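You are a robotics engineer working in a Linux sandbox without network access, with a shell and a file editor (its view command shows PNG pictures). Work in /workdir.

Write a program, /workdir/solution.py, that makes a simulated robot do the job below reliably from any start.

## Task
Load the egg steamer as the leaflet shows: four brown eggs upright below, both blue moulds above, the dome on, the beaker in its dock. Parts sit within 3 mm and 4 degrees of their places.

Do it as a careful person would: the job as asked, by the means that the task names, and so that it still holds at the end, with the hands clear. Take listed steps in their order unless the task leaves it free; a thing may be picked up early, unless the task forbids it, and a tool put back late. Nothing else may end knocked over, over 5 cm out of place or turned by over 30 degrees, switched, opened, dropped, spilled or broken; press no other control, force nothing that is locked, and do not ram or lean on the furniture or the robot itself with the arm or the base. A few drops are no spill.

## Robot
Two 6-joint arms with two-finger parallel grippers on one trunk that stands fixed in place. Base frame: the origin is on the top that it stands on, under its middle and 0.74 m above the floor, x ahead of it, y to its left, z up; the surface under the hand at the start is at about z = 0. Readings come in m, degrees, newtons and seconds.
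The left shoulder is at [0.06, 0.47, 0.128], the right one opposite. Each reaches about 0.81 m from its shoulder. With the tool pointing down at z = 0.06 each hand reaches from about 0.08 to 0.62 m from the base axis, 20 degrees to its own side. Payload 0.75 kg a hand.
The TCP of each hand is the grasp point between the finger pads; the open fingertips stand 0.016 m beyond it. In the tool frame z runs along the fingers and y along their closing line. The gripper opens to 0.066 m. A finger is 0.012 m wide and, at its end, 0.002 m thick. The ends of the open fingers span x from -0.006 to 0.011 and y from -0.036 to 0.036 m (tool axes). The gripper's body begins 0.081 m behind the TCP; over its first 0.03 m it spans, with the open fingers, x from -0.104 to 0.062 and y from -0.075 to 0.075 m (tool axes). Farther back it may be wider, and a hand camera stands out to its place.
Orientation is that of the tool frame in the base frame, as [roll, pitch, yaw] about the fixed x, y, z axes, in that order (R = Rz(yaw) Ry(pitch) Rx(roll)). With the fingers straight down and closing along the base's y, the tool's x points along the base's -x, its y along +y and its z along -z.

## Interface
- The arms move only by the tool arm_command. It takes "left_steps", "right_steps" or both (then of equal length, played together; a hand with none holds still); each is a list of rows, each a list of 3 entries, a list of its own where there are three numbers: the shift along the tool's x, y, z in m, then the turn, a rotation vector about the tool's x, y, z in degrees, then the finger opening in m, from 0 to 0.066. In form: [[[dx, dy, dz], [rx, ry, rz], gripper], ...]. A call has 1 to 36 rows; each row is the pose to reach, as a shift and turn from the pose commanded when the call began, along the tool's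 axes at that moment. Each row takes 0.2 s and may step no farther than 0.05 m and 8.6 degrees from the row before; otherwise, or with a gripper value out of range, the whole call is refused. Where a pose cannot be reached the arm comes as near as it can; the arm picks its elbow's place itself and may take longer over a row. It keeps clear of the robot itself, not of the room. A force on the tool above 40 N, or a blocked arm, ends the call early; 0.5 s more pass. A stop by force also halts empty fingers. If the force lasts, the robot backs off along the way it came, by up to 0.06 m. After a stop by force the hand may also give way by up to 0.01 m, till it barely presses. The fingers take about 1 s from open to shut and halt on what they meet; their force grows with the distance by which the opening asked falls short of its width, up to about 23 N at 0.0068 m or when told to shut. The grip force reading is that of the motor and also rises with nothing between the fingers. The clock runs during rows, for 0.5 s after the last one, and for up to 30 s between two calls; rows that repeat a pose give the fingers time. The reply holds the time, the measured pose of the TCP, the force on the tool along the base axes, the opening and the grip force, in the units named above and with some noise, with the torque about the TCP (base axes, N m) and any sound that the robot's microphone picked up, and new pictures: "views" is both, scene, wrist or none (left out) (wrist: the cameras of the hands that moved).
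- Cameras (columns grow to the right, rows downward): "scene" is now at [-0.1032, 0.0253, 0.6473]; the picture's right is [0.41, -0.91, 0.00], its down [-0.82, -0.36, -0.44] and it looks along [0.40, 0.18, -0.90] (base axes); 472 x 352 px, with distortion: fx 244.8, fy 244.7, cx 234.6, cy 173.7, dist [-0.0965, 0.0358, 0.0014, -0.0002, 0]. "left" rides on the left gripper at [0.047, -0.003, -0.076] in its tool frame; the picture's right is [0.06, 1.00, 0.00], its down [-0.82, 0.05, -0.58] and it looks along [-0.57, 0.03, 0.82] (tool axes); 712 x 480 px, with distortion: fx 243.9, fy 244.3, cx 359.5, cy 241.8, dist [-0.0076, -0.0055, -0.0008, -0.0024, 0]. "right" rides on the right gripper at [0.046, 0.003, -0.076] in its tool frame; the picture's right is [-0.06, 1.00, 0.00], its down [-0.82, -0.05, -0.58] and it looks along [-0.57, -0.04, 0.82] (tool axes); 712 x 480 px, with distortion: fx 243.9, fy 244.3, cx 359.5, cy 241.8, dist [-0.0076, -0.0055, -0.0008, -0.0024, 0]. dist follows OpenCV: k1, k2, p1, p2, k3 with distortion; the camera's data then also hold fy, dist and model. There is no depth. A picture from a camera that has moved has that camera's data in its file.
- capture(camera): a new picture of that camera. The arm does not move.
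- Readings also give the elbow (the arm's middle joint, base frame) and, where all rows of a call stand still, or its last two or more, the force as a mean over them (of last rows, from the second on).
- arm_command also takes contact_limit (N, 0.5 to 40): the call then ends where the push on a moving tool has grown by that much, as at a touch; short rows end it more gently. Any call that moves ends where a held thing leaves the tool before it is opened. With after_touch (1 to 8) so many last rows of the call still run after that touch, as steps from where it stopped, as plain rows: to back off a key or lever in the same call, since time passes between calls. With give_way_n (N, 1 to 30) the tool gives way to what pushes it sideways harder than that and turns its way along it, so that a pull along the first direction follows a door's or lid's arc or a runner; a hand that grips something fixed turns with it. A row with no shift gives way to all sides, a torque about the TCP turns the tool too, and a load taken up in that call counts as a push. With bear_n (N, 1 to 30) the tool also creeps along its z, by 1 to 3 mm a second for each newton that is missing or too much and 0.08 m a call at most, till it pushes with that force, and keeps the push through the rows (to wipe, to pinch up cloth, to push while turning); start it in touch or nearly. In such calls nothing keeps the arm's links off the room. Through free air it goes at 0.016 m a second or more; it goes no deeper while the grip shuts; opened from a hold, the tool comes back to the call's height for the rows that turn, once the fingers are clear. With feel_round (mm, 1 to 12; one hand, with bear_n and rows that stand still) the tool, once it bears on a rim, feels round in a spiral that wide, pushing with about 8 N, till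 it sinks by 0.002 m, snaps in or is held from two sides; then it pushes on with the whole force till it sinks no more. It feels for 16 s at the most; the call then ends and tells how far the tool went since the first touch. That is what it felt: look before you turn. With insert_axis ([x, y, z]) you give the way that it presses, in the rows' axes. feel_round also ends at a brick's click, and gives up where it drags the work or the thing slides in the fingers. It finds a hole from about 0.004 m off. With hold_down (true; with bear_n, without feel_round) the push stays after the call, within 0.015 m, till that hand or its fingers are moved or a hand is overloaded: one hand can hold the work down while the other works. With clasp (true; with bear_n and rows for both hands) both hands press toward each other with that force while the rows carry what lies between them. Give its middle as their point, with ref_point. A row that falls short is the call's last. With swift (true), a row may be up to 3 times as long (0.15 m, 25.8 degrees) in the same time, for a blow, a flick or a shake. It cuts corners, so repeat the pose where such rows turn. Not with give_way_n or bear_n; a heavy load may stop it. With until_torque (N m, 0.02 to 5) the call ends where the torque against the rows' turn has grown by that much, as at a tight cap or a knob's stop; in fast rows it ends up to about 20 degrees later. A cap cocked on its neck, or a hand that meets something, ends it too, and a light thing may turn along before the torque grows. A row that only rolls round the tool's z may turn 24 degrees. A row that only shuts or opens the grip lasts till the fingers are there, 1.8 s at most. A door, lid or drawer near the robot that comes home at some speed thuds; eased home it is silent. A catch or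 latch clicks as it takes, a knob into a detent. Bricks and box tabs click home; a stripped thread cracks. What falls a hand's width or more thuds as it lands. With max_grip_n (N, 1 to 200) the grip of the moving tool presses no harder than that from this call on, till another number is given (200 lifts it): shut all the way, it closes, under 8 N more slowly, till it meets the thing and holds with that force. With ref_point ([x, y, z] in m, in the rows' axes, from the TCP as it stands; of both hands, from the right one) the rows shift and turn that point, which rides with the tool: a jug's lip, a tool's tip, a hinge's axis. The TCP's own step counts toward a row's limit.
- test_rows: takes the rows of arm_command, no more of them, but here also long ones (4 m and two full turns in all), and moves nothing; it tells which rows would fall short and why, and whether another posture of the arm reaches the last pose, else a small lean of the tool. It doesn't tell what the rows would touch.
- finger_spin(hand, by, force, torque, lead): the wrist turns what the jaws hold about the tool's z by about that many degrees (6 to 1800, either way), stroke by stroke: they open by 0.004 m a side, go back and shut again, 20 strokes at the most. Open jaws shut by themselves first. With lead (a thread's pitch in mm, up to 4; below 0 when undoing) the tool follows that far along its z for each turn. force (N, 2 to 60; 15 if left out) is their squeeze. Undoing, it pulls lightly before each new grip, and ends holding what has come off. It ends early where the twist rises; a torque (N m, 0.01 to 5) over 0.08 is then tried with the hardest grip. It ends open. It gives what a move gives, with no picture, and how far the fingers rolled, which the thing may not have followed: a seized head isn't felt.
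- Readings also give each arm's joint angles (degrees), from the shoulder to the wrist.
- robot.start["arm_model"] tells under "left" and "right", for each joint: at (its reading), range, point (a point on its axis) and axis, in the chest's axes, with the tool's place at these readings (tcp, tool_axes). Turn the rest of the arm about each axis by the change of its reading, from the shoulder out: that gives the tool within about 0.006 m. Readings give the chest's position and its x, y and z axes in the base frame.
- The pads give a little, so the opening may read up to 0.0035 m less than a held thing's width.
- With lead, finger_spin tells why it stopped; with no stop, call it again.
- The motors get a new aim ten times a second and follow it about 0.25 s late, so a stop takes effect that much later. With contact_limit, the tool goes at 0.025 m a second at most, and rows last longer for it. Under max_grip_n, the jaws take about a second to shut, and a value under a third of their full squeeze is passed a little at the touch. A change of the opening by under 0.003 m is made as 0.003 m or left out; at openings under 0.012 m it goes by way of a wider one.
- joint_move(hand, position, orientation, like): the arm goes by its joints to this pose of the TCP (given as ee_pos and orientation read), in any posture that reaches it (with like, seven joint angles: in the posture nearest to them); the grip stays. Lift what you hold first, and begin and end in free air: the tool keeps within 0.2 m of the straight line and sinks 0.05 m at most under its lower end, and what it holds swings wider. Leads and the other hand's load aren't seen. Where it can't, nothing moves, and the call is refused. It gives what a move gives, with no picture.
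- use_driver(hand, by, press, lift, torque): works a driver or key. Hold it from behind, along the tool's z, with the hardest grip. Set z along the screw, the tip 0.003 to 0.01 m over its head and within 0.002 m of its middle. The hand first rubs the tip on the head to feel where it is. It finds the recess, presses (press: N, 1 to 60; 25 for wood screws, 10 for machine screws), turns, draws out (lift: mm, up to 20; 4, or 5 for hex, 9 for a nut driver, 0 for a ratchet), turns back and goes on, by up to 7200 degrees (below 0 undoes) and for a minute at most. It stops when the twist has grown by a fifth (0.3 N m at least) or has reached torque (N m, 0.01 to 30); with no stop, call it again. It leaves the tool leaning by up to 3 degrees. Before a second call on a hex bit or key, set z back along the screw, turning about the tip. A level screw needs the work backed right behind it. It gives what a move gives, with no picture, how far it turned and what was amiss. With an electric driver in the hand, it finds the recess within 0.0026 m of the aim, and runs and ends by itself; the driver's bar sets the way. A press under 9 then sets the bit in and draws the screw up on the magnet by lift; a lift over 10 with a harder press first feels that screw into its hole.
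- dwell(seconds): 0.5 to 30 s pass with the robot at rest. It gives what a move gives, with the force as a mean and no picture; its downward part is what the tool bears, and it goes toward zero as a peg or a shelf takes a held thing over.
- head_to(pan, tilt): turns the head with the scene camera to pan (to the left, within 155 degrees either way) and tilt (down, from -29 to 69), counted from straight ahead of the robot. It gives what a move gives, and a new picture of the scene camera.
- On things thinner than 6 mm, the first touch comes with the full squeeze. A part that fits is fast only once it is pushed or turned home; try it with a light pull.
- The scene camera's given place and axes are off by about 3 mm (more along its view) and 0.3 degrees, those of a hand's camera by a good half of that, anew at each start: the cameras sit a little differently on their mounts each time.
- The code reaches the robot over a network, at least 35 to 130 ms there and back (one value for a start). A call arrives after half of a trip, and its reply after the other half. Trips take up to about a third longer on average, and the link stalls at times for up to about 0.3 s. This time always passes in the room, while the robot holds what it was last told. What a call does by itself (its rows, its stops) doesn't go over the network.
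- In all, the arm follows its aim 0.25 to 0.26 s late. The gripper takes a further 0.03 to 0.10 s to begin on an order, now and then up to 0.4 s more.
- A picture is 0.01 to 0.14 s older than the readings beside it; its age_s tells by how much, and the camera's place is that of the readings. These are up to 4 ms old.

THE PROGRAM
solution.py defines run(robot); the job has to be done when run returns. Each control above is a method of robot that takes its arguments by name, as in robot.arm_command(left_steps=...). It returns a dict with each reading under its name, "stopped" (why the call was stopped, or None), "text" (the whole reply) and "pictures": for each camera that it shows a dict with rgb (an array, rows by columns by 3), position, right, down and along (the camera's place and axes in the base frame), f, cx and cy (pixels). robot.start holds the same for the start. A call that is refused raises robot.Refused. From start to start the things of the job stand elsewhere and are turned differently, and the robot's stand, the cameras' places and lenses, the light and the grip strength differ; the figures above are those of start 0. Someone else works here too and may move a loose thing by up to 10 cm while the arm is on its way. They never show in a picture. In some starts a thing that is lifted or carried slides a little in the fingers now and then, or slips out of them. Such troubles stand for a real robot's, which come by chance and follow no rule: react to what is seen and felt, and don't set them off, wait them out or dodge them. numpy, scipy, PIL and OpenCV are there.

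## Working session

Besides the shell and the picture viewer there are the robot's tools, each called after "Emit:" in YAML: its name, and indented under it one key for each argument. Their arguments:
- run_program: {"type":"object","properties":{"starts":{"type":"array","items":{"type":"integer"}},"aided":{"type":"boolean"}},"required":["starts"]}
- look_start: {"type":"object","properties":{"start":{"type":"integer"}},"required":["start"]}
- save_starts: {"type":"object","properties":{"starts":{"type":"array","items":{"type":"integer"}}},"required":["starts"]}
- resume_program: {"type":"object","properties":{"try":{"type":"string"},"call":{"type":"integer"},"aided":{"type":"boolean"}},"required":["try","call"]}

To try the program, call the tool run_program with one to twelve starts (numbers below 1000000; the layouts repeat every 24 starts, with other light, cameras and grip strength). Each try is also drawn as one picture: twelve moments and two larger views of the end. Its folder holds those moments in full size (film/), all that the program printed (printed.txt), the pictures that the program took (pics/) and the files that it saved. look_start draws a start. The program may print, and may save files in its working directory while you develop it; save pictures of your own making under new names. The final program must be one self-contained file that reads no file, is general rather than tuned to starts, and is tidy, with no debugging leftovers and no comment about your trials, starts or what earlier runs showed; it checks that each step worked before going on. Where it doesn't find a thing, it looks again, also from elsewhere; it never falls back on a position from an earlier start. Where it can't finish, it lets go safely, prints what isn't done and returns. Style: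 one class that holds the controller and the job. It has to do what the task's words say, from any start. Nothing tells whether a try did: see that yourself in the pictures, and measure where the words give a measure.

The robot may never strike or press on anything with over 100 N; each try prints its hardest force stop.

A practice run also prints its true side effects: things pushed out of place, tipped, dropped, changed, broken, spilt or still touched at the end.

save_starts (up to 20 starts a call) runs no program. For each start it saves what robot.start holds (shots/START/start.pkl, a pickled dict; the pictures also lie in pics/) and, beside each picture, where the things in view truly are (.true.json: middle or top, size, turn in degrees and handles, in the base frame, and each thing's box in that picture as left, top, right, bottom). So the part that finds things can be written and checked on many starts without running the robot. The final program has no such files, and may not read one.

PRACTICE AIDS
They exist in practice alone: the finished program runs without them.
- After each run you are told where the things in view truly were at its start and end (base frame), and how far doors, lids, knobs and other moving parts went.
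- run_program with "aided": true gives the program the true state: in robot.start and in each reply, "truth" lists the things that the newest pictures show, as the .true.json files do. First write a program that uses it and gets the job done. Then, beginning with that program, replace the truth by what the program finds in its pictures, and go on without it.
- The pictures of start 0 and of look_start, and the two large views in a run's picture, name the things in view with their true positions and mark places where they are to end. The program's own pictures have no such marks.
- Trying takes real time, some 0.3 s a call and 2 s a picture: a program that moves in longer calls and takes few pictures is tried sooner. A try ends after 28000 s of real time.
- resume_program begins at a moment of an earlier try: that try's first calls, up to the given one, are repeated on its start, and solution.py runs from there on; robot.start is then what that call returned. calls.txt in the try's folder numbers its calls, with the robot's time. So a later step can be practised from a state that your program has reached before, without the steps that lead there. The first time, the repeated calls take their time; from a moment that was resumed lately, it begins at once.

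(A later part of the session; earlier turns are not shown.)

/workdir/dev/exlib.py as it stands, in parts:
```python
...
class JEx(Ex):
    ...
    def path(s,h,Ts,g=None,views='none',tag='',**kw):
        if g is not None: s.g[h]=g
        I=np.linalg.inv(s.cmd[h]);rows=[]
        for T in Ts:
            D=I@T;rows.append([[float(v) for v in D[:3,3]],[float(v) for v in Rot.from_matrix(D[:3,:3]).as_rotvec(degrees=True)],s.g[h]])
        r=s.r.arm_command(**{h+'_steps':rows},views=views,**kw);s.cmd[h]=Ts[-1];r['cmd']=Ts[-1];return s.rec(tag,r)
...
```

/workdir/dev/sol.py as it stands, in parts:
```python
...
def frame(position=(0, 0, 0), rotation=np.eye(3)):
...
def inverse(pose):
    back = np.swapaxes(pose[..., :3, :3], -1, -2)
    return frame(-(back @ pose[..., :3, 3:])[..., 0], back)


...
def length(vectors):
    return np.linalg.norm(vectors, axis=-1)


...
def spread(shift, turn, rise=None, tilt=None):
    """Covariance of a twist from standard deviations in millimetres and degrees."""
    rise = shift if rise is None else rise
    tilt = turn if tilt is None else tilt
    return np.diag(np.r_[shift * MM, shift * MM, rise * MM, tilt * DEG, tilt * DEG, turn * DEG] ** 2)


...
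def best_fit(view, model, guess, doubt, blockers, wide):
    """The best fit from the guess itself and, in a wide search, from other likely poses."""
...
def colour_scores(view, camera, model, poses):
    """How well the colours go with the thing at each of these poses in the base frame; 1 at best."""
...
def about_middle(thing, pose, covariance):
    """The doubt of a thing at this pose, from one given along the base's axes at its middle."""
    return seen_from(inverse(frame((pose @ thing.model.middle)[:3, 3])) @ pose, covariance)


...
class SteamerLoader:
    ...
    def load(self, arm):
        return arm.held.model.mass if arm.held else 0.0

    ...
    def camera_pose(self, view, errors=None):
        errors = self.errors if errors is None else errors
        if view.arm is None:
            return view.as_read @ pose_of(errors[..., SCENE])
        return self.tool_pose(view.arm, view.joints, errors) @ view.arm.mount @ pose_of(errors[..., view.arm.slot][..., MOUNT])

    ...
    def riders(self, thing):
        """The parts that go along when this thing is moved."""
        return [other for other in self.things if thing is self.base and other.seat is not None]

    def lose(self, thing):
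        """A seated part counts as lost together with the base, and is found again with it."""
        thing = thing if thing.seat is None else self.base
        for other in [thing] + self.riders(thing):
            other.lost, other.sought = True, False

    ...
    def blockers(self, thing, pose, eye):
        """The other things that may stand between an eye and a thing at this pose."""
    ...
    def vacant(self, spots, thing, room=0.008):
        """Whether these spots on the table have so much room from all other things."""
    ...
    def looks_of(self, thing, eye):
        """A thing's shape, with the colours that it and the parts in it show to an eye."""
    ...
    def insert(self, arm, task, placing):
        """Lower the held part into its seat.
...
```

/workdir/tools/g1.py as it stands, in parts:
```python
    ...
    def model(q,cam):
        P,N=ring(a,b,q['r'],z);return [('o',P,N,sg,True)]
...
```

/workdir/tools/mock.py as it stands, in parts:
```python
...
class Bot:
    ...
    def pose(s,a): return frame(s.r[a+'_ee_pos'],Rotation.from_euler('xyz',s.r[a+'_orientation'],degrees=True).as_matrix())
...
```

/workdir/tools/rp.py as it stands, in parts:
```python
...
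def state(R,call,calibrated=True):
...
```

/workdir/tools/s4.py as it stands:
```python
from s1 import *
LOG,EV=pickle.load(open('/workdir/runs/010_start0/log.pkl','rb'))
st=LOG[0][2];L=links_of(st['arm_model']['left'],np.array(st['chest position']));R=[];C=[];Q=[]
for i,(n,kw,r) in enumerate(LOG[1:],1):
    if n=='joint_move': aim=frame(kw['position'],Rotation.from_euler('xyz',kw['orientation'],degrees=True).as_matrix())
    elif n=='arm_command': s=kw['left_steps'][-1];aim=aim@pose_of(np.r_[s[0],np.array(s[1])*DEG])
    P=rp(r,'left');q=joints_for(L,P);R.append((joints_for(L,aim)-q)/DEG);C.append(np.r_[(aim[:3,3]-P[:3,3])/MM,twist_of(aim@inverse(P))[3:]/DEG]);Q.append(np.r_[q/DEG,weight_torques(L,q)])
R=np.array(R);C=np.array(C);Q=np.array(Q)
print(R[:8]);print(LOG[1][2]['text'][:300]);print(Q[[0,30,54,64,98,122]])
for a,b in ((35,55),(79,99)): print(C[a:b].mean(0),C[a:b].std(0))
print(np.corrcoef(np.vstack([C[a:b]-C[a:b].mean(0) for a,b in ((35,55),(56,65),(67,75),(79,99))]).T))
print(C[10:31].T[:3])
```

```bash
cd /workdir; cat dev/src/p5_job.py
```

```text
    # ------------------------------------------------------------------------ choosing

    def grasps(self, kind, pitches):
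        """Tool poses in a part's frame from which it can be held, by pitch and by yaw."""
        hold = GRIPS[kind]
        if kind == "pan":
            walls = [frame(about(Z, side * np.pi / 2) @ (0, (PAN[1 - side % 2] * MM - hold.width / 2), hold.point[Z]))
                     @ pointing(side * np.pi / 2 + flip) for side in range(4) for flip in (0, np.pi)]
            return np.array([walls]) @ frame((0, 0, -hold.depth))
        yaws = np.arange(0, 360, 15) * DEG
        return frame(hold.point) @ pointing(yaws, pitches[:, None]) @ frame((0, 0, -hold.depth))

    def host_of(self, task):
        for thing in self.of_kind(task.host):
            return thing
        raise RuntimeError(f"the {task.host} isn't found")

    def free_seats(self, task, thing):
        """The poses of a step's seats that no other part is in, by their numbers."""
        others = [middle_of(other) for other in self.of_kind(task.kind) if other is not thing and not other.holder]
        return {index: pose for index, pose in enumerate(self.host_of(task).pose @ task.seats)
                if all(length((pose @ thing.model.middle)[:3, 3] - other) > 0.03 for other in others)}

    def goals(self, task, thing, toppled):
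        """Where a part may be let go: over which seat, how far above it and at what slant."""
        ends = [(drop, 0.0) for drop in task.drops] + [(0.09 * MM * slant / DEG, slant) for slant in task.slants if toppled]
        return [goal_at(pose, index, *end) for index, pose in self.free_seats(task, thing).items() for end in ends]

    def best_grasp(self, arm, thing, start, goals):
        """The effort of the easiest way for this hand to take a thing from a pose to one of the goals, and its grasp."""
        hold = GRIPS[thing.kind]
        pitches = TOPPLED_PITCHES if lean(start) > TOPPLED else hold.pitches
        grasps = self.grasps(thing.kind, pitches)
        picks = start @ grasps
        total = self.effort(arm, picks, hold.width + hold.slack, [thing]) + np.where(abs(picks[..., Z, Y]) < 0.25, 0, np.inf)
        if goals and np.isfinite(total).any():
            turns = spin(np.array([0, np.pi] if thing.model.period else [0]))[:, None, None]
            placing = np.min([self.effort(arm, goal.pose @ turns @ self.grasps(thing.kind, pitches - np.sign(pitches) * goal.slant),
                                          hold.width + hold.slack if goal.slant else hold.release, [thing]) + goal.effort
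                              for goal in goals], (0, 1))
            total += placing if thing.model.period else placing.min(1, keepdims=True)
        best = np.unravel_index(total.argmin(), total.shape)
        return Record(effort=total[best] + (not arm.calibrated), grasp=grasps[best], arm=arm, thing=thing, goals=goals)

    def direct_way(self, task, thing, start):
        return easiest(self.best_grasp(arm, thing, start, self.goals(task, thing, lean(start) > TOPPLED)) for arm in self.arms)

    def relay_spots(self, task, thing, arm):
        """The few spots within this arm's reach from which a thing is most easily taken on to its seat."""
        spots = [spot for spot in self.bare_spots(thing) if length(spot[:3, 3] - arm.links.shoulder) < REACH + 0.03]
        spots.sort(key=lambda spot: max(length(spot[:3, 3] - other.links.shoulder) for other in self.arms))
        goals = [goal_at(spot) for spot in spots[:6]]
        for goal in goals:
            goal.effort = self.direct_way(task, thing, goal.pose).effort + RELAY_EFFORT / 2
        return sorted((goal for goal in goals if np.isfinite(goal.effort)), key=lambda goal: goal.effort)

    def choose(self, task):
        """Which part to take next, with which hand and how: straight to its seat, or to a spot from which that can be done.

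        Parts that sit badly or have toppled come first, while there is the most room for them.
        """
        loose = [thing for thing in self.of_kind(task.kind) if thing.seat is None]
        if not loose:
            raise RuntimeError(f"no {task.kind} is found")
        ways = [self.direct_way(task, thing, thing.pose) for thing in loose]
        amiss = [way for way in ways if not on_table(way.thing.pose) and np.isfinite(way.effort)]
        if amiss:
            return easiest(amiss)
        if easiest(ways).effort > RELAY_EFFORT:
            for thing, arm in itertools.product(loose, self.arms):
                if np.isfinite(self.best_grasp(arm, thing, thing.pose, []).effort):
                    ways += [self.best_grasp(arm, thing, thing.pose, [spot]) for spot in self.relay_spots(task, thing, arm)[:3]]
        if np.isinf(easiest(ways).effort):
            raise RuntimeError(f"there is no way to bring the {task.kind} to its place")
        return easiest(ways)

    def best_placing(self, arm, goal, any_turn=False):
        """The easiest way to bring the held thing to a goal: its effort, and the tool's pose."""
        thing, hold = arm.held, GRIPS[arm.held.kind]
        turns = spin(np.array([0, np.pi]) if thing.model.period and not any_turn else np.arange(0, 360, 7.5) * DEG)
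        tools = goal.pose @ turns @ inverse(slanted(thing, goal.slant))
        efforts = self.effort(arm, tools, hold.width + hold.slack if goal.slant else hold.release) + goal.effort
        return Record(effort=efforts.min(), goal=goal, tool=tools[efforts.argmin()])

    def vantage(self, arm, thing, near):
        """A pose about the one given from which the hand's camera sees the thing well, if there is one."""
        view = self.blank_view(arm)
        steps = (-0.16, -0.1, -0.05, 0, 0.05, 0.1, 0.16)
        shifts = grid(steps, steps, (0.03, 0.06, 0.1))
        shifts = shifts[np.argsort(length(shifts))]
        poses = frame(shifts) @ near
        able = self.reachable(arm, poses)
        able[able] = self.clearance(arm, poses[able], arm.opening, cargo=True) > 0.015
        others = [other for other in self.things if other is not thing and not other.lost
                  and (other is arm.held or length(self.place_of(other)[:2, 3] - thing.pose[:2, 3]) < 0.15)]
        best = -np.inf, None
        for pose, shift in list(zip(poses[able], shifts[able]))[:70]:
            blockers = [(inverse(pose @ other.pose if other is arm.held else other.pose) @ thing.pose, other.model.blocks)
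                        for other in others]
            relative = inverse(pose @ arm.mount) @ thing.pose
            points, ways, _ = visible_edges(view, thing.model, relative, blockers)
            if len(points) >= 30:
                slopes = edge_normals(view, relative, points, ways)[2] * np.repeat([MM, DEG], 3)
                off_centre = 1 - unit(moved(relative, points).mean(0))[Z]
                score = np.linalg.slogdet(slopes.T @ slopes + np.eye(6))[1] - 12 * length(shift) - 16 * off_centre - 2 * self.whim()
                best = max(best, (score, pose), key=lambda entry: entry[0])
        return best[1]

    def side_look(self, arm, thing):
        """The tool's pose swung a quarter turn round a thing, to the side where that is easier."""
        pivot = frame(middle_of(thing))
        poses = pivot @ spin(np.array([-90, 90]) * DEG) @ inverse(pivot) @ self.tool_pose(arm)
        costs = abs(joints_for(arm.links, poses)[:, 5]) + 3 * ~self.reachable(arm, poses)
        return raised(poses[costs.argmin()], -0.04)

    def blank_view(self, arm):
        """What a hand's camera would have in sight, for choosing where to look from."""
        view = view_of(self.robot.start["pictures"][arm.name])
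        mask_bodies(view, [moved(inverse(arm.mount), points) for points in hand_bodies(arm.opening or arm.gap)[:2]], 12)
        return view

    # ------------------------------------------------------------------------ taking and putting

    def inspect(self, arm, thing, near):
        """Go where the hand's camera sees a thing well, and measure it; failing such a place, use the scene camera."""
        vantage = self.vantage(arm, thing, near)
        if vantage is None:
            seen = self.measure(self.look(), thing)
        else:
            self.travel(arm, vantage)
            seen = self.study(arm, thing, strict=True)[0]
        self.confirm(thing, seen)

    def confirm(self, thing, seen):
        if seen is False:
            thing.misses.append(thing.pose[:3, 3])
            self.lose(thing)
            raise RuntimeError(f"the {thing.kind} isn't where it was")

    def calibrate(self, arm):
        """See a large thing near by from three sides, which tells the errors of the arm's readings."""
        marks = [thing for thing in self.things if thing.kind in ("base", "holder") and not thing.lost]
        if marks:
            mark = min(marks, key=lambda thing: length(thing.pose[:3, 3] - arm.links.shoulder) - 0.15 * (thing.kind == "base"))
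            for yaw, pitch in ((0, 0), (-70, -15), (50, -15)):
                offset = mark.pose[:3, 3] - arm.links.shoulder
                top = max(other.pose[Z, 3] + other.model.height for other in [mark] + self.riders(mark))
                spot = mark.pose[:3, 3] - unit(offset * [1, 1, 0]) * max(length(offset) - 0.45, 0) + (0, 0, max(top, 0.06) + 0.01)
                self.inspect(arm, mark, frame(spot) @ pointing(np.arctan2(offset[Y], offset[X]) + yaw * DEG, pitch * DEG))
        arm.calibrated = True

    def holds(self, arm, thing):
        width = GRIPS[thing.kind].width
        return arm.opening == 0 and abs(arm.gap - width) < max(1.6 * MM, 0.2 * width)

    def approach(self, way):
        """Look at a thing from close by, choose the grasp anew, and look again from just above it."""
        arm, thing, hold = way.arm, way.thing, GRIPS[way.thing.kind]
        arm.opening, arm.squeeze = min(hold.width + hold.slack, WIDE_OPEN), FULL_GRIP
        self.inspect(arm, thing, raised(thing.pose @ way.grasp, 0.015))
        way = self.best_grasp(arm, thing, thing.pose, way.goals)
        if np.isinf(way.effort):
            raise RuntimeError(f"the {thing.kind} can't be taken as planned")
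        planned = thing.pose @ way.grasp
        self.travel(arm, self.feasible(arm, raised(planned, 0.04)[None])[0])
        self.confirm(thing, self.study(arm, thing, strict=True)[0])
        change = twist_of(inverse(planned) @ thing.pose @ way.grasp)
        if length(change[:3]) > 6 * MM or length(change[3:]) > 8 * DEG:
            raise RuntimeError(f"the {thing.kind} has moved")
        return way.grasp

    def take(self, way):
        arm, thing, hold = way.arm, way.thing, GRIPS[way.thing.kind]
        grasp = self.approach(way)
        self.settle(arm, thing.pose @ grasp, 1.2 * MM)
        self.set_fingers(arm, 0, hold.force)
        if not self.holds(arm, thing):
            raise RuntimeError(f"the fingers shut to {arm.gap:.4f} m on the {thing.kind}")
        pose = inverse(self.tool_pose(arm)) @ thing.pose
        pose[Y, 3] -= (pose @ grasp)[Y, 3]
        arm.held, thing.holder, thing.taken_from = thing, arm, thing.pose
        thing.doubtful = thing.fresh = False
        self.assume(thing, pose, seen_from(pose, spread(1.1, 1.5, 0.7, hold.sway)))
        self.rise(arm, 0.03)
        self.check_hold(arm)

    def check_hold(self, arm, host=None):
        """See how the held thing sits in the fingers. Tells whether its host, if given, seems to be in place."""
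        thing = arm.held
        self.doubt[thing.slot, thing.slot] += seen_from(thing.pose, spread(0.3, 0.4 * GRIPS[thing.kind].sway))
        *there, held = self.study(arm, *filter(None, [host, thing]))
        if held is False or not self.holds(arm, thing):
            thing.doubtful = True
            raise RuntimeError(f"the {thing.kind} isn't in the fingers as it was")
        return there != [False]

    def let_go(self, arm, drop=0.0):
        thing = arm.held
        self.set_fingers(arm, max(GRIPS[thing.kind].release, LEAST_OPEN))
        pose = raised(self.place_of(thing), -drop)
        thing.holder = arm.held = None
        self.assume(thing, pose, about_middle(thing, pose, spread(2, 2, 1.5, 4) + spread(3, 15, 3, 20) * min(lean(pose), 1) ** 2))
        self.rise(arm, 0.045)
        arm.opening = WIDE_OPEN

    def misfit(self, thing, seat):
        """How far a thing is from sitting at this pose: sideways, in height, and in tilt and turn.

        Its height is the least sure in a picture, and it can't well be too low, so that counts for less.
        """
        pose = inverse(seat) @ self.place_of(thing)
        shift = (pose @ thing.model.middle - thing.model.middle)[:3, 3]
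        turn = wrapped(heading(pose), thing.model.period) if thing.model.period else 0.0
        return np.array([length(shift[:2]), max(shift[Z], -0.4 * shift[Z]), lean(pose), abs(turn)])

    def limits_of(self, thing):
        """The misfit that is allowed. It grows a little each time that the part had to be taken again."""
        return GRIPS[thing.kind].limits * (1 + 0.1 * thing.misfits)

    def insert(self, arm, task, placing):
        """Lower the held part into its seat.

        If it catches on the rim and leans, it is slid toward its low side; if it rests level there, the arm feels round.
        """
        thing, host, hold, goal = arm.held, self.host_of(task), GRIPS[task.kind], placing.goal

        def seat():
            pose = host.pose @ task.seats[goal.seat]
            turn = heading(inverse(pose) @ placing.tool @ slanted(thing, goal.slant))
            return pose @ spin(turn - wrapped(turn, thing.model.period) if thing.model.period else turn)

        def tool_at(height, aside=(0, 0)):
            return frame((*aside, height)) @ seat() @ inverse(slanted(thing, goal.slant))

        for _ in range(2):
            self.inspect(arm, host, tool_at(task.entry))
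            self.travel(arm, tool_at(task.entry + 0.015))
            if self.check_hold(arm, host):
                break
        for aside in ASIDE:
            self.settle(arm, tool_at(task.entry + 3 * MM, aside), 1.0 * MM, thing.pose)
            for helps_left in (2, 1, 0):
                short = self.touch_down(arm, tool_at(goal.drop - hold.press, aside))
                self.check_hold(arm, host)
                misfit = self.misfit(thing, raised(seat(), goal.drop and goal.drop - hold.press))
                if goal.slant or short < hold.press + 2.5 * MM and (misfit < self.limits_of(thing)).all():
                    return
                low_side = (self.place_of(thing) - seat())[:2, Z]
                if helps_left and hold.press and length(low_side) > 1.5 * DEG:
                    self.glide(arm, frame((*SLIDE * unit(low_side), -MM)) @ self.tool_pose(arm), 0.002, free=False)
                elif helps_left == 2 and hold.force == FULL_GRIP and not goal.drop:
                    self.feel_round(arm)
                else:
                    break
                self.check_hold(arm, host)
                aside = np.clip((self.place_of(thing) - seat())[:2, 3], -2.5 * MM, 2.5 * MM)
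            self.glide(arm, tool_at(task.entry + 0.012))
            self.check_hold(arm, host)
        thing.doubtful = True
        raise RuntimeError(f"the {thing.kind} doesn't go in")

    def put_in(self, arm, task, placing):
        thing = arm.held
        self.insert(arm, task, placing)
        self.let_go(arm, 0.0 if placing.goal.slant else placing.goal.drop)
        if not self.sits_well(arm, task, thing, self.tool_pose(arm) @ frame((0, 0, 0.03))) and not placing.goal.slant:
            thing.misfits += 1
            raise RuntimeError(f"the {thing.kind} doesn't sit well")

    def sits_well(self, arm, task, thing, near):
        """Look whether a part sits in one of its seats, and note that. An egg's lean only shows from two sides."""
        self.inspect(arm, thing, near)
        if thing.model.nod:
            self.inspect(arm, thing, self.side_look(arm, thing))
        for index, pose in self.free_seats(task, thing).items():
            if (self.misfit(thing, pose) < self.limits_of(thing)).all():
                thing.seat, thing.on_base = index, inverse(self.base.pose) @ thing.pose
        return thing.seat is not None

    def set_down(self, arm, spots):
        """Stand the held thing on the table, at the first of the spots that will do."""
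        thing = arm.held
        placings = [self.best_placing(arm, goal_at(spot), thing.doubtful) for spot in spots]
        placing = min(placings, key=lambda placing: max(placing.effort, RELAY_EFFORT), default=None)
        if placing is None or np.isinf(placing.effort):
            raise RuntimeError(f"there is no room to set the {thing.kind} down")
        self.travel(arm, raised(placing.tool, 0.025))
        spot = placing.tool @ thing.pose
        self.study(arm, thing)
        self.settle(arm, raised(spot @ inverse(thing.pose), 0.02 if thing.doubtful else 0.005), 1.5 * MM)
        self.touch_down(arm, raised(spot @ inverse(thing.pose), -0.02 if thing.doubtful else -GRIPS[thing.kind].press))
        self.let_go(arm)
        self.assume(thing, spot, spread(4, 5, 0.1, 0.1))
        thing.fresh, thing.votes = True, 0

    def spots_near(self, arm):
        """Where the held thing could go: back where it came from, or to a bare spot, the nearest first."""
        thing = arm.held
        spots = sorted(self.bare_spots(thing), key=lambda spot: length(spot[:3, 3] - self.tool_pose(arm)[:3, 3]))
        return [thing.taken_from] * on_table(thing.taken_from) + spots

    def deliver(self, arm, task):
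        """Put the held part in, or else where it can be taken better."""
        thing = arm.held
        placing = easiest(self.best_placing(arm, goal) for goal in self.goals(task, thing, lean(thing.taken_from) > TOPPLED))
        if thing.doubtful:
            self.set_down(arm, self.spots_near(arm))
        elif np.isfinite(placing.effort):
            self.put_in(arm, task, placing)
        else:
            self.set_down(arm, [spot.pose for spot in self.relay_spots(task, thing, arm)] + self.spots_near(arm))

    # ------------------------------------------------------------------------ the job

    def steps_left(self):
        return [task for task in STEPS
                if sum(thing.kind == task.kind and thing.seat is not None for thing in self.things) < len(task.seats)]

    def make_ready(self, arm):
        for other in self.arms:
            if other is not arm:
                self.park(other)
        if not arm.calibrated:
            self.calibrate(arm)

    def work_on(self, task):
        """Bring one part of a step nearer to its seat. After some failed tries, all things are sought afresh."""
        for thing in self.things * (self.tries % 4 == 3):
            if not thing.holder:
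                self.lose(thing)
        self.look_round(("base", task.kind))
        for thing in self.of_kind(task.kind):
            if thing.fresh and not on_table(thing.pose):
                near = raised(frame(middle_of(thing)), thing.model.height / 2) @ pointing(0)
                arm = min(self.arms, key=lambda arm: length(near[:3, 3] - arm.links.shoulder) + 0.1 * (not arm.calibrated))
                self.make_ready(arm)
                if self.sits_well(arm, task, thing, near):
                    return
        if not any(arm.held for arm in self.arms):
            way = self.choose(task)
            self.make_ready(way.arm)
            self.take(way)
        self.deliver(next(arm for arm in self.arms if arm.held), task)

    def back_off(self):
        """After a trouble: note what has left the fingers, open empty hands, and lift low hands clear."""
        for arm in self.arms:
            thing = arm.held
            if thing and not self.holds(arm, thing):
                thing.pose, thing.lost = self.place_of(thing), True
                thing.holder = arm.held = None
            if not arm.held and arm.opening == 0:
                self.set_fingers(arm, arm.gap + 0.014)
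            if self.clearance(arm, self.tool_pose(arm)[None], arm.gap, cargo=True)[0] < 0.02:
                self.rise(arm, 0.045)

    def attempt(self, action, *arguments):
        try:
            action(*arguments)
            return True
        except (RuntimeError, ValueError, self.robot.Refused) as trouble:
            print(f"Trouble: {trouble}")
            return False

    def clear_view(self):
        for arm in reversed(self.arms):
            if self.tool_pose(arm)[Z, 3] < arm.rest[Z, 3] - 0.01:
                self.rise(arm, arm.rest[Z, 3] - self.tool_pose(arm)[Z, 3])
            self.park(arm)

    def finish(self, arm):
        if arm.held:
            self.set_down(arm, self.spots_near(arm))
        self.park(arm)

    def run(self):
        self.attempt(self.clear_view)
        seated = 0
        while self.steps_left() and self.tries < TRIES:
            if not self.attempt(self.work_on, self.steps_left()[0]):
                self.attempt(self.back_off)
            count = sum(thing.seat is not None for thing in self.things)
            self.tries, seated = 0 if count > seated else self.tries + 1, max(count, seated)
        for arm in self.arms:
            self.attempt(self.finish, arm)
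        left = [task.kind for task in self.steps_left()]
        print(f"Not done: {', '.join(left)}." if left else "The steamer is loaded.")


def run(robot):
    SteamerLoader(robot).run()
```

```bash
cd /workdir; ls -la --time-style=full-iso runs | sed -n '1,8p;$p'; ls -la --time-style=full-iso dev/src; cat /tmp/s4.py; cat tools/rp.py; cat dev/devlog.py
```

```text
total 160
drwxr-xr-x 40 agent agent 4096 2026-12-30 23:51:37.032048378 +0000 .
drwxr-xr-x  9 agent agent 4096 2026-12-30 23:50:50.318444512 +0000 ..
drwxr-xr-x  3 agent agent 4096 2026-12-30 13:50:12.390526388 +0000 002_start1
drwxr-xr-x  4 agent agent 4096 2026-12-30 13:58:07.726546437 +0000 004_start0
drwxr-xr-x  4 agent agent 4096 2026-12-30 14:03:49.010560832 +0000 005_start0
drwxr-xr-x  4 agent agent 4096 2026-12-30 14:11:03.158579143 +0000 006_start1
drwxr-xr-x  4 agent agent 4096 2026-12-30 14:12:02.990581667 +0000 007_start0
drwxr-xr-x  4 agent agent 4096 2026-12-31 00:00:26.708070719 +0000 023_start14
total 112
drwxr-xr-x 2 agent agent  4096 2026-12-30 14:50:40.679010108 +0000 .
drwxr-xr-x 6 agent agent  4096 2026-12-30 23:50:50.300046407 +0000 ..
-rw-r--r-- 1 agent agent  7844 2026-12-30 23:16:15.195129249 +0000 p1_geometry.py
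-rw-r--r-- 1 agent agent 14693 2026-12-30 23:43:59.397405209 +0000 p2_shapes.py
-rw-r--r-- 1 agent agent 14532 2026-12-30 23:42:33.536990537 +0000 p3_vision.py
-rw-r--r-- 1 agent agent 39563 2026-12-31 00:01:09.523220172 +0000 p4_job.py
-rw-r--r-- 1 agent agent 21360 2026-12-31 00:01:09.522522691 +0000 p5_job.py
import sys; sys.path.insert(0,'/workdir/tools')
from rp import *
from multiprocessing import Pool
def one(run):
    R=load(run); out=[]
    cs=[c for c in R.pic if 'scene' in R.pic[c]]
    for c in cs[1::2][:8]:
        j,v=state(R,c); b=j.base; P=b.pose
        for t in j.things:
            if t is not b and not t.lost and t.kind!='holder' and length(t.pose[:2,3]-P[:2,3])<.07 and t.pose[2,3]>.02: t.seat=0; t.on_base=inverse(P)@t.pose
        j.lose(b); b.pose=frame((.05,-.06,0))@P
        cs_=list(j.candidates(v,b)); d=lambda p:length(p[:2,3]-P[:2,3])<.012 and abs(wrapped(heading(p)-heading(P)))<.2
        out.append(f"{len(j.riders(b))}:{max([s for s,p in cs_ if d(p)],default=0):.2f}/{max([s for s,p in cs_ if not d(p)],default=0):.2f}")
    return run+' '+' '.join(out)
with Pool(2) as P: print(*P.map(one,[f'021_start{n}' for n in (3,4,6,7,9,11,12)]+['020_start8']),sep='\n')
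"""replay helper: job, view at a call of an aided run, things at true poses"""
from ev import *
class Bot:
    Refused=Exception
    def __init__(s,R):
        s.start=dict(R.LOG[0][2]); s.start['pictures']={c:{**p,'rgb':cv2.imread(f'{R.d}/pics/000_{c}.png')[:,:,::-1].copy()} for c,p in s.start['pictures'].items()}
    def capture(s,camera): return s.reply
def truth_at(R,call):
    T={}
    for n,kw,r in R.LOG[:call+1]:
        ts=[t for t in r.get('truth') or [] if t['name'] in KIND]
        for t in ts:
            k=KIND[t['name']];L=T.setdefault(k,[]);c=np.array(t['centre'])
            d=[length(np.array(o['centre'])-c) if not any(o is u for u in ts) else 9 for o in L]
            if len(L)<SOUGHT[k][0] and (not d or min(d)>.02): L.append(t)
            elif min(d)<9: L[int(np.argmin(d))]=t
    return T
def state(R,call,calibrated=True):
    bot=Bot(R);j=SteamerLoader(bot)
    for n,kw,r in R.LOG[1:call+1]: j.note(r)
    ev=[e for e in R.EV if e['ev']=='fit' and e['call']<=call]
    if calibrated and ev: j.errors=ev[-1]['errors'].copy(); j.doubt[:42,:42]*=0.02
    n,kw,r=R.LOG[call];cam,p=next(iter(r['pictures'].items()))
    bot.reply={'pictures':{cam:{**p,'rgb':cv2.imread(R.pic[call])[:,:,::-1].copy()}}}
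    v=j.look({'left':j.arms[0],'right':j.arms[1],'scene':None}[cam])
    for k,L in truth_at(R,call).items():
        for th,t in zip([x for x in j.things if x.kind==k],L):
            j.assume(th,true_things([t])[0][1],spread(1,1));th.true=t;th.fresh=False
    return j,v


# ======================================================================= DEV LOGGING (not in the final program)
import pickle, traceback, time
np.set_printoptions(precision=1, suppress=True, linewidth=200)
LOG, EVENTS = [], []
TRACE = None
U6 = np.repeat([MM, DEG], 3)


import os
DROP, STOP = {}, None   # HOOKS
SEED = int(os.getcwd().split('start')[-1]) if 'start' in os.getcwd() else 0


class Tap:
    def __init__(s, robot):
        s.robot, s.start, s.t, s.Refused = robot, robot.start, 0, robot.Refused
        s.keep('start', {}, robot.start)

    def keep(s, name, kw, r):
        s.t = r.get('t', s.t)
        LOG.append((name, kw, {**r, 'pictures': {c: {k: v for k, v in p.items() if k != 'rgb'} for c, p in r.get('pictures', {}).items()}}))

    def __getattr__(s, name):
        def call(**kw):
            r = getattr(s.robot, name)(**kw)
            s.keep(name, kw, r)
            return r
        return call


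class Dev(SteamerLoader):
    fits = []

    def say(s, *a):
        print(f'[{len(LOG) - 1} t{s.robot.t:.0f}]', *a, file=TRACE, flush=True)

    def truth(s, thing):
        ts = LOG[-1][2].get('truth') or []
        word = {'base': 'steamer base', 'egg': 'brown egg', 'holder': 'egg holder'}.get(thing.kind, thing.kind)
        c = moved(s.place_of(thing), np.array([(0, 0, thing.model.height / 2)]))[0]
        ts = [t for t in ts if word in t['name']]
        if not ts:
            return ''
        t = min(ts, key=lambda t: length(t['centre'] - c))
        return f"| true {np.array(t['centre']) * 1e3} tilt {t['tilt']} est-true {(c - t['centre']) * 1e3}"

    def fit(s, view, thing, *a, **k):
        f = super().fit(view, thing, *a, **k)
        s.fits.append(f)
        if f:
            f.joints = view.arm and view.joints
        return f

    def absorb(s, view, thing, fit):
        EVENTS.append(dict(ev='fit', call=len(LOG) - 1, arm=view.arm and view.arm.name, joints=view.arm and view.joints, kind=thing.kind, slot=thing.slot.start, held=bool(thing.holder),
                           load=s.load(view.arm) if view.arm else 0, fit=fit, seat=thing.seat, guess=s.relation(view, thing)[0], place=s.place_of(thing), errors=s.errors.copy(),
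                           others=[(o.kind, s.place_of(o)) for o in s.things if o is not thing and not o.lost], camera=s.camera_pose(view), gap=view.arm and view.arm.gap))
        super().absorb(view, thing, fit)

    def measure(s, view, thing, *a, **k):
        s.fits = []
        guess = s.relation(view, thing)[0]
        r = super().measure(view, thing, *a, **k)
        fs = [f for f in s.fits if f]
        EVENTS.append(dict(ev='measure', call=len(LOG) - 1, arm=view.arm and view.arm.name, kind=thing.kind, result=r, guess=guess, fits=fs, gap=view.arm and view.arm.gap,
                           others=[(o.kind, inverse(s.camera_pose(view)) @ s.place_of(o)) for o in s.things if o is not thing and not o.lost]))
        if fs and (view.arm or not r) or a and a[0] is not None:
            s.say('   see', view.arm.name[0] if view.arm else 'S', thing.kind + '*' * bool(thing.holder), r, *[f'n{f.count} m{f.match:.2f} s{f.strain:.0f}' for f in fs],
                  twist_of(inverse(guess) @ fs[-1].pose) / U6 if fs else '', s.truth(thing) if thing.kind != 'base' else '')
        return r

    def candidates(s, view, thing, *a, **k):
        s.cands = list(super().candidates(view, thing, *a, **k))
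        return s.cands

    def search(s, view, thing, *a, **k):
        super().search(view, thing, *a, **k)
        s.say('search', view.arm.name[0] if view.arm else 'S', thing.kind, not thing.lost, thing.pose[:3, 3] * 1e3, round(heading(thing.pose) / DEG), [round(float(x), 2) for x in sorted((x[0] for x in s.cands), reverse=True)[:3]])

    def misfit(s, thing, seat):
        r = super().misfit(thing, seat)
        d = twist_of(inverse(seat) @ s.place_of(thing) @ spin(-heading(inverse(seat) @ s.place_of(thing))))
        if r[0] < 0.03: s.say('MISFIT', thing.kind + '*' * bool(thing.holder), r / [MM, MM, DEG, DEG], d[:5] / U6[:5], s.truth(thing))
        return r

    def touch_down(s, arm, goal):
        r = super().touch_down(arm, goal)
        s.say('TOUCH', round(r / MM, 1))
        return r

    def attempt(s, action, *a):
        def traced(*a):
            try:
                action(*a)
            except Exception as e:
                s.say('TROUBLE', e)
                raise
        return super().attempt(traced, *a)

    def choose(s, task):
        t = time.process_time()
        w = super().choose(task)
        s.say('CHOOSE', task.kind, w.arm.name, round(w.effort, 2), 'cpu', round(time.process_time() - t, 1))
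        return w

    def follow(s, arm, path, *a, **k):
        before = arm.joints, arm.aim, arm.lag.copy()
        try:
            super().follow(arm, path, *a, **k)
        finally:
            T = s.tool_pose(arm)
            EVENTS.append(dict(ev='move', call=len(LOG) - 1, arm=arm.name, before=before, joints=arm.joints, aim=arm.aim, goal=path[-1], got=T, load=s.load(arm), a=a, k=k,
                               want=s.readings_for(arm, path[-1])))
            s.say('  move', arm.name[0], path[-1][:3, 3] * 1e3, 'miss', (T[:3, 3] - path[-1][:3, 3]) * 1e3, twist_of(T @ inverse(path[-1]))[3:] / DEG, 'F', LOG[-1][2].get(arm.name + '_force'))

    def set_fingers(s, arm, *a, **k):
        super().set_fingers(arm, *a, **k)
        s.say('  fingers', a, 'gap', arm.gap, LOG[-1][2][arm.name + '_finger_force'])

    def approach(s, way):
        arm, thing = way.arm, way.thing
        grasp = super().approach(way)
        T = thing.pose @ grasp
        s.say('TAKE', arm.name, thing.kind, thing.pose[:3, 3] * 1e3, 'joints', joints_for(arm.links, T) / DEG, 'lean', round(180 - lean(T) / DEG))
        return grasp

    def feel_round(s, arm):
        super().feel_round(arm)
        s.say('TOUCH feel', LOG[-1][2]['stopped'][30:90], [l for l in LOG[-1][2]['text'].split('\n') if 'first touch' in l])

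    def put_in(s, arm, task, placing):
        index = placing.goal
        s.say('PUT', arm.name, arm.held.kind, index.seat, index.drop, round(index.slant / DEG), 'effort', round(placing.effort, 2), 'joints', joints_for(arm.links, placing.tool) / DEG)
        return super().put_in(arm, task, placing)

    def steps_left(s):
        left = super().steps_left()
        return [] if left and left[0].kind == STOP else left

    def settle_stance(s, view, thing):
        P = thing.pose
        super().settle_stance(view, thing)
        if thing.pose is not P:
            s.say('STANCE TAKE', thing.kind, round(lean(P) / DEG), '->', round(lean(thing.pose) / DEG), round(np.arctan2(thing.pose[1, 2], thing.pose[0, 2]) / DEG), s.truth(thing))

    def deliver(s, arm, task):
        thing = arm.held
        if DROP.get(thing.kind) and not getattr(thing, 'dropped', 0):
            DROP[thing.kind] -= 1
            thing.dropped = 1
            rg = np.random.default_rng(SEED * 10 + DROP[thing.kind])
            spots = [p for p in s.bare_spots(thing) if p[0, 3] < 0.33] + [thing.taken_from]
            for i in rg.permutation(len(spots)):
                a = rg.uniform(0, 7)
                tilt = pose_of([0, 0, 0, 0.4 * np.cos(a), 0.4 * np.sin(a), 0]) if thing.model.toppled else pose_of([0, 0, 0, 0.15 * np.cos(a), 0.15 * np.sin(a), 0])
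                pl = s.best_placing(arm, goal_at(raised(spots[i], 0.02 if thing.model.toppled else 0.04) @ tilt), True)
                if pl.effort < 3:
                    s.travel(arm, pl.tool)
                    s.set_fingers(arm, GRIPS[thing.kind].width + 0.02)
                    s.robot.dwell(seconds=1)
                    s.rise(arm, 0.05)
                    raise RuntimeError('DEV drop')
        super().deliver(arm, task)

    def set_down(s, arm, spots):
        s.say('SETDOWN', arm.name, arm.held.kind, len(spots))
        return super().set_down(arm, spots)


def run(robot):
    global TRACE
    TRACE = open('trace.txt', 'w')
    job = Dev(Tap(robot))
    t0 = time.process_time()
    try:
        job.run()
    except Exception:
        print(traceback.format_exc())
    for arm in job.arms:
        job.say(arm.name, 'errors', np.round(job.errors[arm.slot][:6] / DEG, 2).tolist(), np.round(job.errors[arm.slot][6:12] / DEG, 2).tolist(), job.errors[arm.slot][12:18] / U6, np.round(arm.lag / DEG, 2).tolist())
    print('cpu', time.process_time() - t0, 'calls', len(LOG), 'pictures', sum(n == 'capture' for n, _, _ in LOG))
    pickle.dump((LOG, EVENTS), open('log.pkl', 'wb'))
```

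```bash
cd /workdir; cat dev/src/p3_vision.py
```

```text
# ---------------------------------------------------------------------------- vision

EDGE_WAYS = 8
NUDGE = 1e-5
NUDGES = pose_of(np.vstack([np.zeros(6), NUDGE * np.eye(6)]))


def camera_as_read(picture):
    axes = np.array([picture["right"], picture["down"], picture["along"]]).T
    return frame(picture["position"], Rotation.from_matrix(axes).as_matrix())


def view_of(picture):
    """A picture's lens and pixels. The maps made from it are added when they are first needed."""
    smooth = cv2.GaussianBlur(picture["rgb"].astype(np.float32), (0, 0), 0.6)
    grain = float(np.median(length(smooth[::4, 1::4] - smooth[::4, :-1:4][:, :smooth[:, 1::4].shape[1]])))
    return Record(focal=np.array([picture["f"], picture["fy"]]), centre=np.array([picture["cx"], picture["cy"]]),
                  distortion=picture["dist"], smooth=smooth, faintest=max(1.6, 1.5 * grain),
                  masked=np.zeros(smooth.shape[:2], np.uint8), edge_map=None, colour_maps=None)


def project(view, points):
    """Pixels of points given in the camera's frame."""
    flat = points[..., :2] / np.maximum(points[..., 2:], 0.004)
    k1, k2, p1, p2, k3 = view.distortion
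    bent = flat * np.minimum(1, 1.8 / (length(flat)[..., None] + 1e-9))
    x, y = bent[..., X], bent[..., Y]
    r2 = x * x + y * y
    gain = 1 + r2 * (k1 + r2 * (k2 + r2 * k3))
    skew = np.stack([2 * p1 * x * y + p2 * (r2 + 2 * x * x), p1 * (r2 + 2 * y * y) + 2 * p2 * x * y], -1)
    return (flat * gain[..., None] + skew) * view.focal + view.centre


def cells(view, pixels):
    rows, columns = view.masked.shape
    return (np.clip(pixels[..., 1] + 0.5, 0, rows - 1).astype(int),
            np.clip(pixels[..., 0] + 0.5, 0, columns - 1).astype(int))


def in_sight(view, pixels):
    inside = ((pixels > 3) & (pixels < np.array(view.masked.shape[::-1]) - 4)).all(-1)
    return inside & (view.masked[cells(view, pixels)] == 0)


def mask_bodies(view, bodies, border):
    """Leave out of the view what these convex bodies (points in the camera's frame) cover."""
    for points in bodies:
        if (points[:, Z] > 0.01).any():
            hull = cv2.convexHull(np.clip(project(view, points), -5000, 5000).astype(np.int32))
            cv2.fillConvexPoly(view.masked, hull, 1)
            cv2.polylines(view.masked, [hull], True, 1, 2 * border)


def silhouette(points, eye):
    """Evenly spaced points round a convex body as the eye sees it, and the way the outline runs at each."""
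    sight = unit(points.mean(0) - eye)
    across = unit(np.cross(sight, (0.6, 0.8, 0.01)))
    rays = points - eye
    flat = rays @ np.c_[across, np.cross(across, sight)] / np.maximum(rays @ sight, 0.004)[:, None]
    hull = cv2.convexHull(flat.astype(np.float32), returnPoints=False)[:, 0]
    corners, flat = points[np.r_[hull, hull[0]]], flat[np.r_[hull, hull[0]]]
    run = np.r_[0, np.cumsum(length(np.diff(flat, axis=0)))] * length(points.mean(0) - eye)
    marks = np.linspace(0, run[-1], max(40, int(run[-1] / (4 * MM))), endpoint=False)
    behind, here, ahead = (np.stack([np.interp((marks + step) % run[-1], run, axis) for axis in corners.T], -1)
                           for step in (-1.5 * MM, 0, 1.5 * MM))
    return here, unit(ahead - behind)


def unblocked(points, eye, blockers):
    """Blockers are (pose of this thing in their frame, their solids)."""
    free = np.ones(len(points), bool)
    for into, solids in blockers:
        free &= ~hidden_by(solids, moved(into, points), moved(into, eye[None])[0], 0.8 * MM)
    return free


def visible_edges(view, model, pose, blockers):
    """Points on the edges that show of a thing at this pose in the camera's frame, their ways and tints."""
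    eye = inverse(pose)[:3, 3]
    drawing = model.near if length(eye) / view.focal[0] < 1.7 * MM else model.far
    rims = drawing.rims
    facing = (unit(eye - rims[:, :3]) * rims[:, 3:6]).sum(1)
    rims = rims[(facing >= rims[:, 9]) & (facing <= rims[:, 10]) & (eye[Z] > rims[:, Z])]
    rims = rims[~hidden_by(model.solids, rims[:, :3], eye, -0.5 * MM)]
    rows = [np.c_[rims[:, :3], np.cross((0, 0, 1), rims[:, 3:6]), rims[:, 6:9]]]
    for points, tint in drawing.bodies:
        points, ways = silhouette(points, eye)
        rows.append(np.c_[points, ways, np.tile(tint, (len(points), 1))])
    rows = np.vstack(rows)
    rows = rows[in_sight(view, project(view, moved(pose, rows[:, :3])))]
    rows = rows[unblocked(rows[:, :3], eye, blockers)]
    return rows[:, :3], rows[:, 3:6], rows[:, 6:]


def edge_normals(view, pose, points, ways):
    """Pixels of edge points, their outward normals, and how a twist of the thing moves them along these."""
    pixels = project(view, moved(pose @ NUDGES, points))
    along = unit(project(view, moved(pose, points + NUDGE * ways)) - pixels[0])
    normals = np.c_[-along[:, 1], along[:, 0]]
    return pixels[0], normals, ((pixels[1:] - pixels[0]) * normals).sum(-1).T / NUDGE


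def edge_offsets(view, pixels, normals, tints, reach):
    """How far along each normal a fitting edge lies, in pixels, and whether there is one."""
    steps = np.arange(-reach - 1, reach + 1.01, 0.5)
    line = pixels[:, None] + steps[:, None] * normals[:, None]
    along = np.c_[-normals[:, 1], normals[:, 0]][:, None]
    lanes = [cv2.remap(view.smooth, (line + side * along).astype(np.float32), None, cv2.INTER_CUBIC,
                       borderMode=cv2.BORDER_REPLICATE) for side in (-1.5, 0, 1.5)]
    mean = sum(lanes) / 3
    change = mean[:, 2:] - mean[:, :-2]
    strength = length(change)
    slant = length(lanes[2] - lanes[0])[:, 1:-1] / 3
    fitting = ((change * tints[:, None]).sum(-1) >= -0.1 * strength) & (strength > view.faintest) & (slant < 0.45 * strength)
    before, here, after = strength[:, :-2], strength[:, 1:-1], strength[:, 2:]
    score = ((here >= after) & (here > before) & fitting[:, 1:-1]) * np.sqrt(here) * np.exp(-(steps[2:-2] / reach) ** 2)
    best = np.arange(len(pixels)), score.argmax(1)
    peak = 0.25 * (before[best] - after[best]) / np.minimum(before[best] + after[best] - 2 * here[best], -1e-6)
    return steps[2:-2][best[1]] + np.clip(peak, -0.5, 0.5), score[best] > 0


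def fit_edges(view, model, pose, guess, doubt, blockers, reaches=(3, 2, 1.5, 1.5)):
    """Draw a thing's pose in the camera's frame onto the picture's edges, held near the guess by its doubt.

    The picture's evidence comes back as: slopes @ (twist from the fitted pose) = pulls, with unit noise.
    """
    stiffness = np.linalg.inv(doubt)
    for reach in reaches:
        points, ways, tints = visible_edges(view, model, pose, blockers)
        if len(points) < 12:
            return None
        pixels, normals, slopes = edge_normals(view, pose, points, ways)
        offsets, found = edge_offsets(view, pixels, normals, tints, reach)
        astray = twist_of(inverse(guess) @ pose)
        trust = found * min(1, 30 / len(points)) / 0.25 ** 2
        step = np.zeros(6)
        for tolerance in np.array([0.8, 0.5, 0.3, 0.25]) * reach:
            weights = trust / (1 + ((offsets - slopes @ step) / tolerance) ** 2)
            step = np.linalg.solve(slopes.T * weights @ slopes + stiffness,
                                   slopes.T * weights @ offsets - stiffness @ astray)
        pose = pose @ pose_of(step)
    misses = offsets - slopes @ step
    evidence = np.linalg.qr(np.sqrt(weights)[:, None] * np.c_[slopes, misses], mode="r")[:6]
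    astray += step
    return Record(pose=pose, slopes=evidence[:, :6], pulls=evidence[:, 6], count=len(points),
                  match=float(np.mean(found * np.exp(-(misses / 0.7) ** 2))), strain=astray @ stiffness @ astray)


def fit_bias(view, model, pose):
    """Blur and small faults of a shape bias a fit by a share of a pixel, which matters most for its depth."""
    sight = inverse(pose @ model.middle)[:3, 3]
    blur = np.hypot(0.3 * length(sight) / view.focal[0], 0.2 * MM)
    bias = spread(blur / MM, np.hypot(blur / model.radius / DEG, 0.1))
    bias[:3, :3] += np.outer(sight, sight) * (1.6 * blur / model.radius) ** 2
    bias[3:5, 3:5] *= 3
    across = unit(np.cross(sight, (0, 0, 1)))
    bias[3:, 3:] += np.outer(across, across) * model.nod ** 2
    return seen_from(inverse(model.middle), bias)


def edge_map(view):
    """For each of a few ways that an edge can run, every pixel's distance from the nearest such edge."""
    if view.edge_map is None:
        soft = cv2.GaussianBlur(view.smooth, (0, 0), 0.8)
        slopes = np.stack([cv2.Sobel(soft, -1, 1, 0), cv2.Sobel(soft, -1, 0, 1)])
        strongest = (slopes ** 2).sum(0).argmax(-1)
        dx, dy = np.take_along_axis(slopes, strongest[None, ..., None], -1)[..., 0]
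        edges = cv2.Canny((4 * dx).astype(np.int16), (4 * dy).astype(np.int16), 18 * view.faintest, 32 * view.faintest,
                          L2gradient=True) > 0
        rows, columns = np.nonzero(edges & (view.masked == 0))
        ways = np.arctan2(dy[rows, columns], dx[rows, columns])
        view.edge_map = np.empty((EDGE_WAYS, *edges.shape), np.float32)
        for index in range(EDGE_WAYS):
            alike = abs(wrapped(ways - index * np.pi / EDGE_WAYS, np.pi)) < 20 * DEG
            blank = np.ones(edges.shape, np.uint8)
            blank[rows[alike], columns[alike]] = 0
            view.edge_map[index] = cv2.distanceTransform(blank, cv2.DIST_L2, 3)
    return view.edge_map


def likely_poses(view, model, guess, doubt, blockers, count=4):
    """A few poses within the doubt about the guess at which the thing's edges lie near the picture's."""
    points, ways, _ = visible_edges(view, model, guess, blockers)
    if len(points) < 12:
        return []
    random = np.random.default_rng(0)
    chosen = random.permutation(len(points))[:110]
    points = points[chosen]
    normals = edge_normals(view, guess, points, ways[chosen])[1]
    layers = np.round(np.arctan2(normals[:, 1], normals[:, 0]) / np.pi * EDGE_WAYS).astype(int) % EDGE_WAYS
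    root = np.linalg.cholesky(doubt).T

    def rate(draws, tolerance):
        pixels = project(view, moved(guess @ pose_of(draws @ root), points))
        near = 1 / (1 + (edge_map(view)[(layers, *cells(view, pixels))] / tolerance) ** 2)
        return np.where(in_sight(view, pixels), near, 0.3).mean(-1) - 0.003 * (draws ** 2).sum(-1), pixels

    def distinct_best(scores, pixels, number, apart):
        best = []
        while len(best) < number and scores.max() > -1:
            best.append(scores.argmax())
            scores = np.where(length(pixels[:, ::10] - pixels[best[-1], ::10]).mean(-1) < apart, -1, scores)
        return best

    draws = 1.2 * random.standard_normal((2000, 6))
    scores, pixels = rate(draws, 3.0)
    sway = max(length(pixels - pixels.mean(0)).mean(), 2.0)
    draws = draws[distinct_best(scores, pixels, 10, 3.0)]
    for size, tolerance in zip(np.geomspace(0.5, min(0.2, 1.5 / sway), 5), (3.0, 2.5, 2.0, 1.5, 1.2)):
        trials = draws[:, None] + size * np.vstack([np.zeros(6), random.standard_normal((49, 6))])
        scores = rate(trials.reshape(-1, 6), tolerance)[0].reshape(len(draws), -1)
        draws = trials[np.arange(len(draws)), scores.argmax(1)]
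    return list(guess @ pose_of(draws[distinct_best(*rate(draws, 1.2), count, 1.5)] @ root))


def best_fit(view, model, guess, doubt, blockers, wide):
    """The best fit from the guess itself and, in a wide search, from other likely poses."""
    starts = [guess] + (likely_poses(view, model, guess, doubt, blockers) if wide else [])
    fits = [fit_edges(view, model, start, guess, doubt, blockers) for start in starts]
    fits = [fit for fit in fits if fit]
    most = max((fit.count for fit in fits), default=0)
    return max(fits, key=lambda fit: fit.match * (fit.count / most) ** 0.3 - 0.003 * fit.strain, default=None)


def colour_maps(view, camera):
    """How well each pixel goes with each named colour. The table's own colour is the measure."""
    if view.colour_maps is None:
        logs = np.log(view.smooth + 8)
        tones = np.stack([logs[..., 0] - logs[..., 1], logs[..., 2] - logs[..., 1], logs[..., 1]], -1)
        pixels = project(view, moved(inverse(camera), grid(np.arange(0.03, 0.52, 0.01), np.arange(-0.3, 0.7, 0.01), [0])))
        table = tones[cells(view, pixels[in_sight(view, pixels)])]
        if len(table) < 20:
            table = tones[::8, ::8].reshape(-1, 3)
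        table = table[table[:, 1] - table[:, 0] >= np.median(table[:, 1] - table[:, 0])]
        tones -= np.median(table[table[:, 2] >= np.percentile(table[:, 2], 30)], 0)
        likeness = {name: 1 / (1 + (((tones - np.float32(mean)) / np.float32(width)) ** 2).sum(-1) / 8) ** 3
                    for name, (mean, width) in COLOURS.items()}
        view.colour_maps = {name: 1.2 * like / (like + sum(likeness[rival] for rival in RIVALS.get(name, ["table"])) + 0.2)
                            for name, like in likeness.items()}
    return view.colour_maps


def colour_scores(view, camera, model, poses):
    """How well the colours go with the thing at each of these poses in the base frame; 1 at best."""
    maps = colour_maps(view, camera)
    total = 0
    for colour, points, weight in model.patches:
        pixels = project(view, moved(inverse(camera) @ poses, points))
        total = total + weight * np.where(in_sight(view, pixels), maps[colour][cells(view, pixels)], 0.2).mean(-1)
    return total / sum(weight for _, _, weight in model.patches if weight > 0)


def colour_candidates(view, camera, model, spots, count):
    """Upright poses at a few of these spots (n x 3) where the colours suggest the thing, each in all quarter turns."""
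    colour, points, _ = model.patches[0]
    pixels = project(view, moved(inverse(camera) @ frame(spots), points[::2]))
    promise = (colour_maps(view, camera)[colour][cells(view, pixels)] * in_sight(view, pixels)).mean(-1)
    spots = spots[promise > 0.5 * promise.max()]
    turns = np.arange(0, model.period, 12 * DEG) if model.period else [0.0]
    quarters = np.arange(0, model.period - DEG, np.pi / 2) if model.period else [0.0]
    candidates = []
    if len(spots):
        scores = np.stack([colour_scores(view, camera, model, frame(spots, about(Z, turn))) for turn in turns], -1)
        while len(candidates) < count * len(quarters) and scores.max() > 0.1:
            spot, turn = np.unravel_index(scores.argmax(), scores.shape)
            candidates += [frame(spots[spot], about(Z, turns[turn] + quarter)) for quarter in quarters]
            scores[length(spots - spots[spot]) < max(0.025, 0.4 * model.radius)] = 0
    return candidates
```

```bash
cd /workdir; cat > /tmp/s5.py <<'E'
import sys; sys.path.insert(0,'/workdir/tools')
from rp import *
R=load(sys.argv[1])
cs=[c for c in R.pic if 'scene' in R.pic[c]]
for c in cs[1::2][:8]:
    j,v=state(R,c); b=j.base; P=b.pose
    for t in j.things:
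        if t is not b and not t.lost and t.kind!='holder' and length(t.pose[:2,3]-P[:2,3])<.07 and t.pose[2,3]>.02: t.seat=0; t.on_base=inverse(P)@t.pose
    j.lose(b); b.pose=frame((.05,-.06,0))@P
    cam=j.camera_pose(v); looks=j.looks_of(b,cam[:3,3])
    f=best_fit(v,b.model,inverse(cam)@P,about_middle(b,P,spread(5,6,.5,.3)),j.blockers(b,P,cam[:3,3]),True)
    print(c,len(j.riders(b)),'vacant',j.vacant(P[None,:3,3],b),j.vacant((P@b.model.middle)[None,:3,3],b),'colour',round(float(colour_scores(v,cam,looks,P)),2),'fit',f and (f.count,round(f.match,2)),[(t.kind,np.round(t.pose[:3,3]*1e3)) for t in j.things if not t.lost and length(t.pose[:2,3]-P[:2,3])<.1])
E
python3 /tmp/s5.py 021_start3; python3 /tmp/s5.py 020_start8
```

```text
33 1 vacant [ True] [ True] colour 0.67 fit (192, 0.62) []
89 3 vacant [ True] [ True] colour 0.49 fit (144, 0.63) []
136 4 vacant [ True] [ True] colour 0.58 fit (196, 0.6) []
147 4 vacant [ True] [ True] colour 0.76 fit (213, 0.55) []
187 5 vacant [ True] [ True] colour 0.75 fit (185, 0.55) []
235 6 vacant [ True] [ True] colour 0.69 fit (195, 0.59) []
300 7 vacant [ True] [ True] colour 0.8 fit (157, 0.59) []
342 9 vacant [ True] [ True] colour 0.66 fit (161, 0.49) []
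5 0 vacant [ True] [ True] colour 0.76 fit (275, 0.62) []
82 2 vacant [ True] [ True] colour 0.69 fit (203, 0.46) []
116 2 vacant [ True] [ True] colour 0.6 fit (154, 0.48) []
161 3 vacant [ True] [ True] colour 0.73 fit (203, 0.42) []
206 4 vacant [ True] [ True] colour 0.77 fit (207, 0.41) []
231 4 vacant [ True] [ True] colour 0.45 fit (81, 0.39) []
236 4 vacant [ True] [ True] colour 0.19 fit None []
261 4 vacant [ True] [ True] colour 0.39 fit (94, 0.5) []
```

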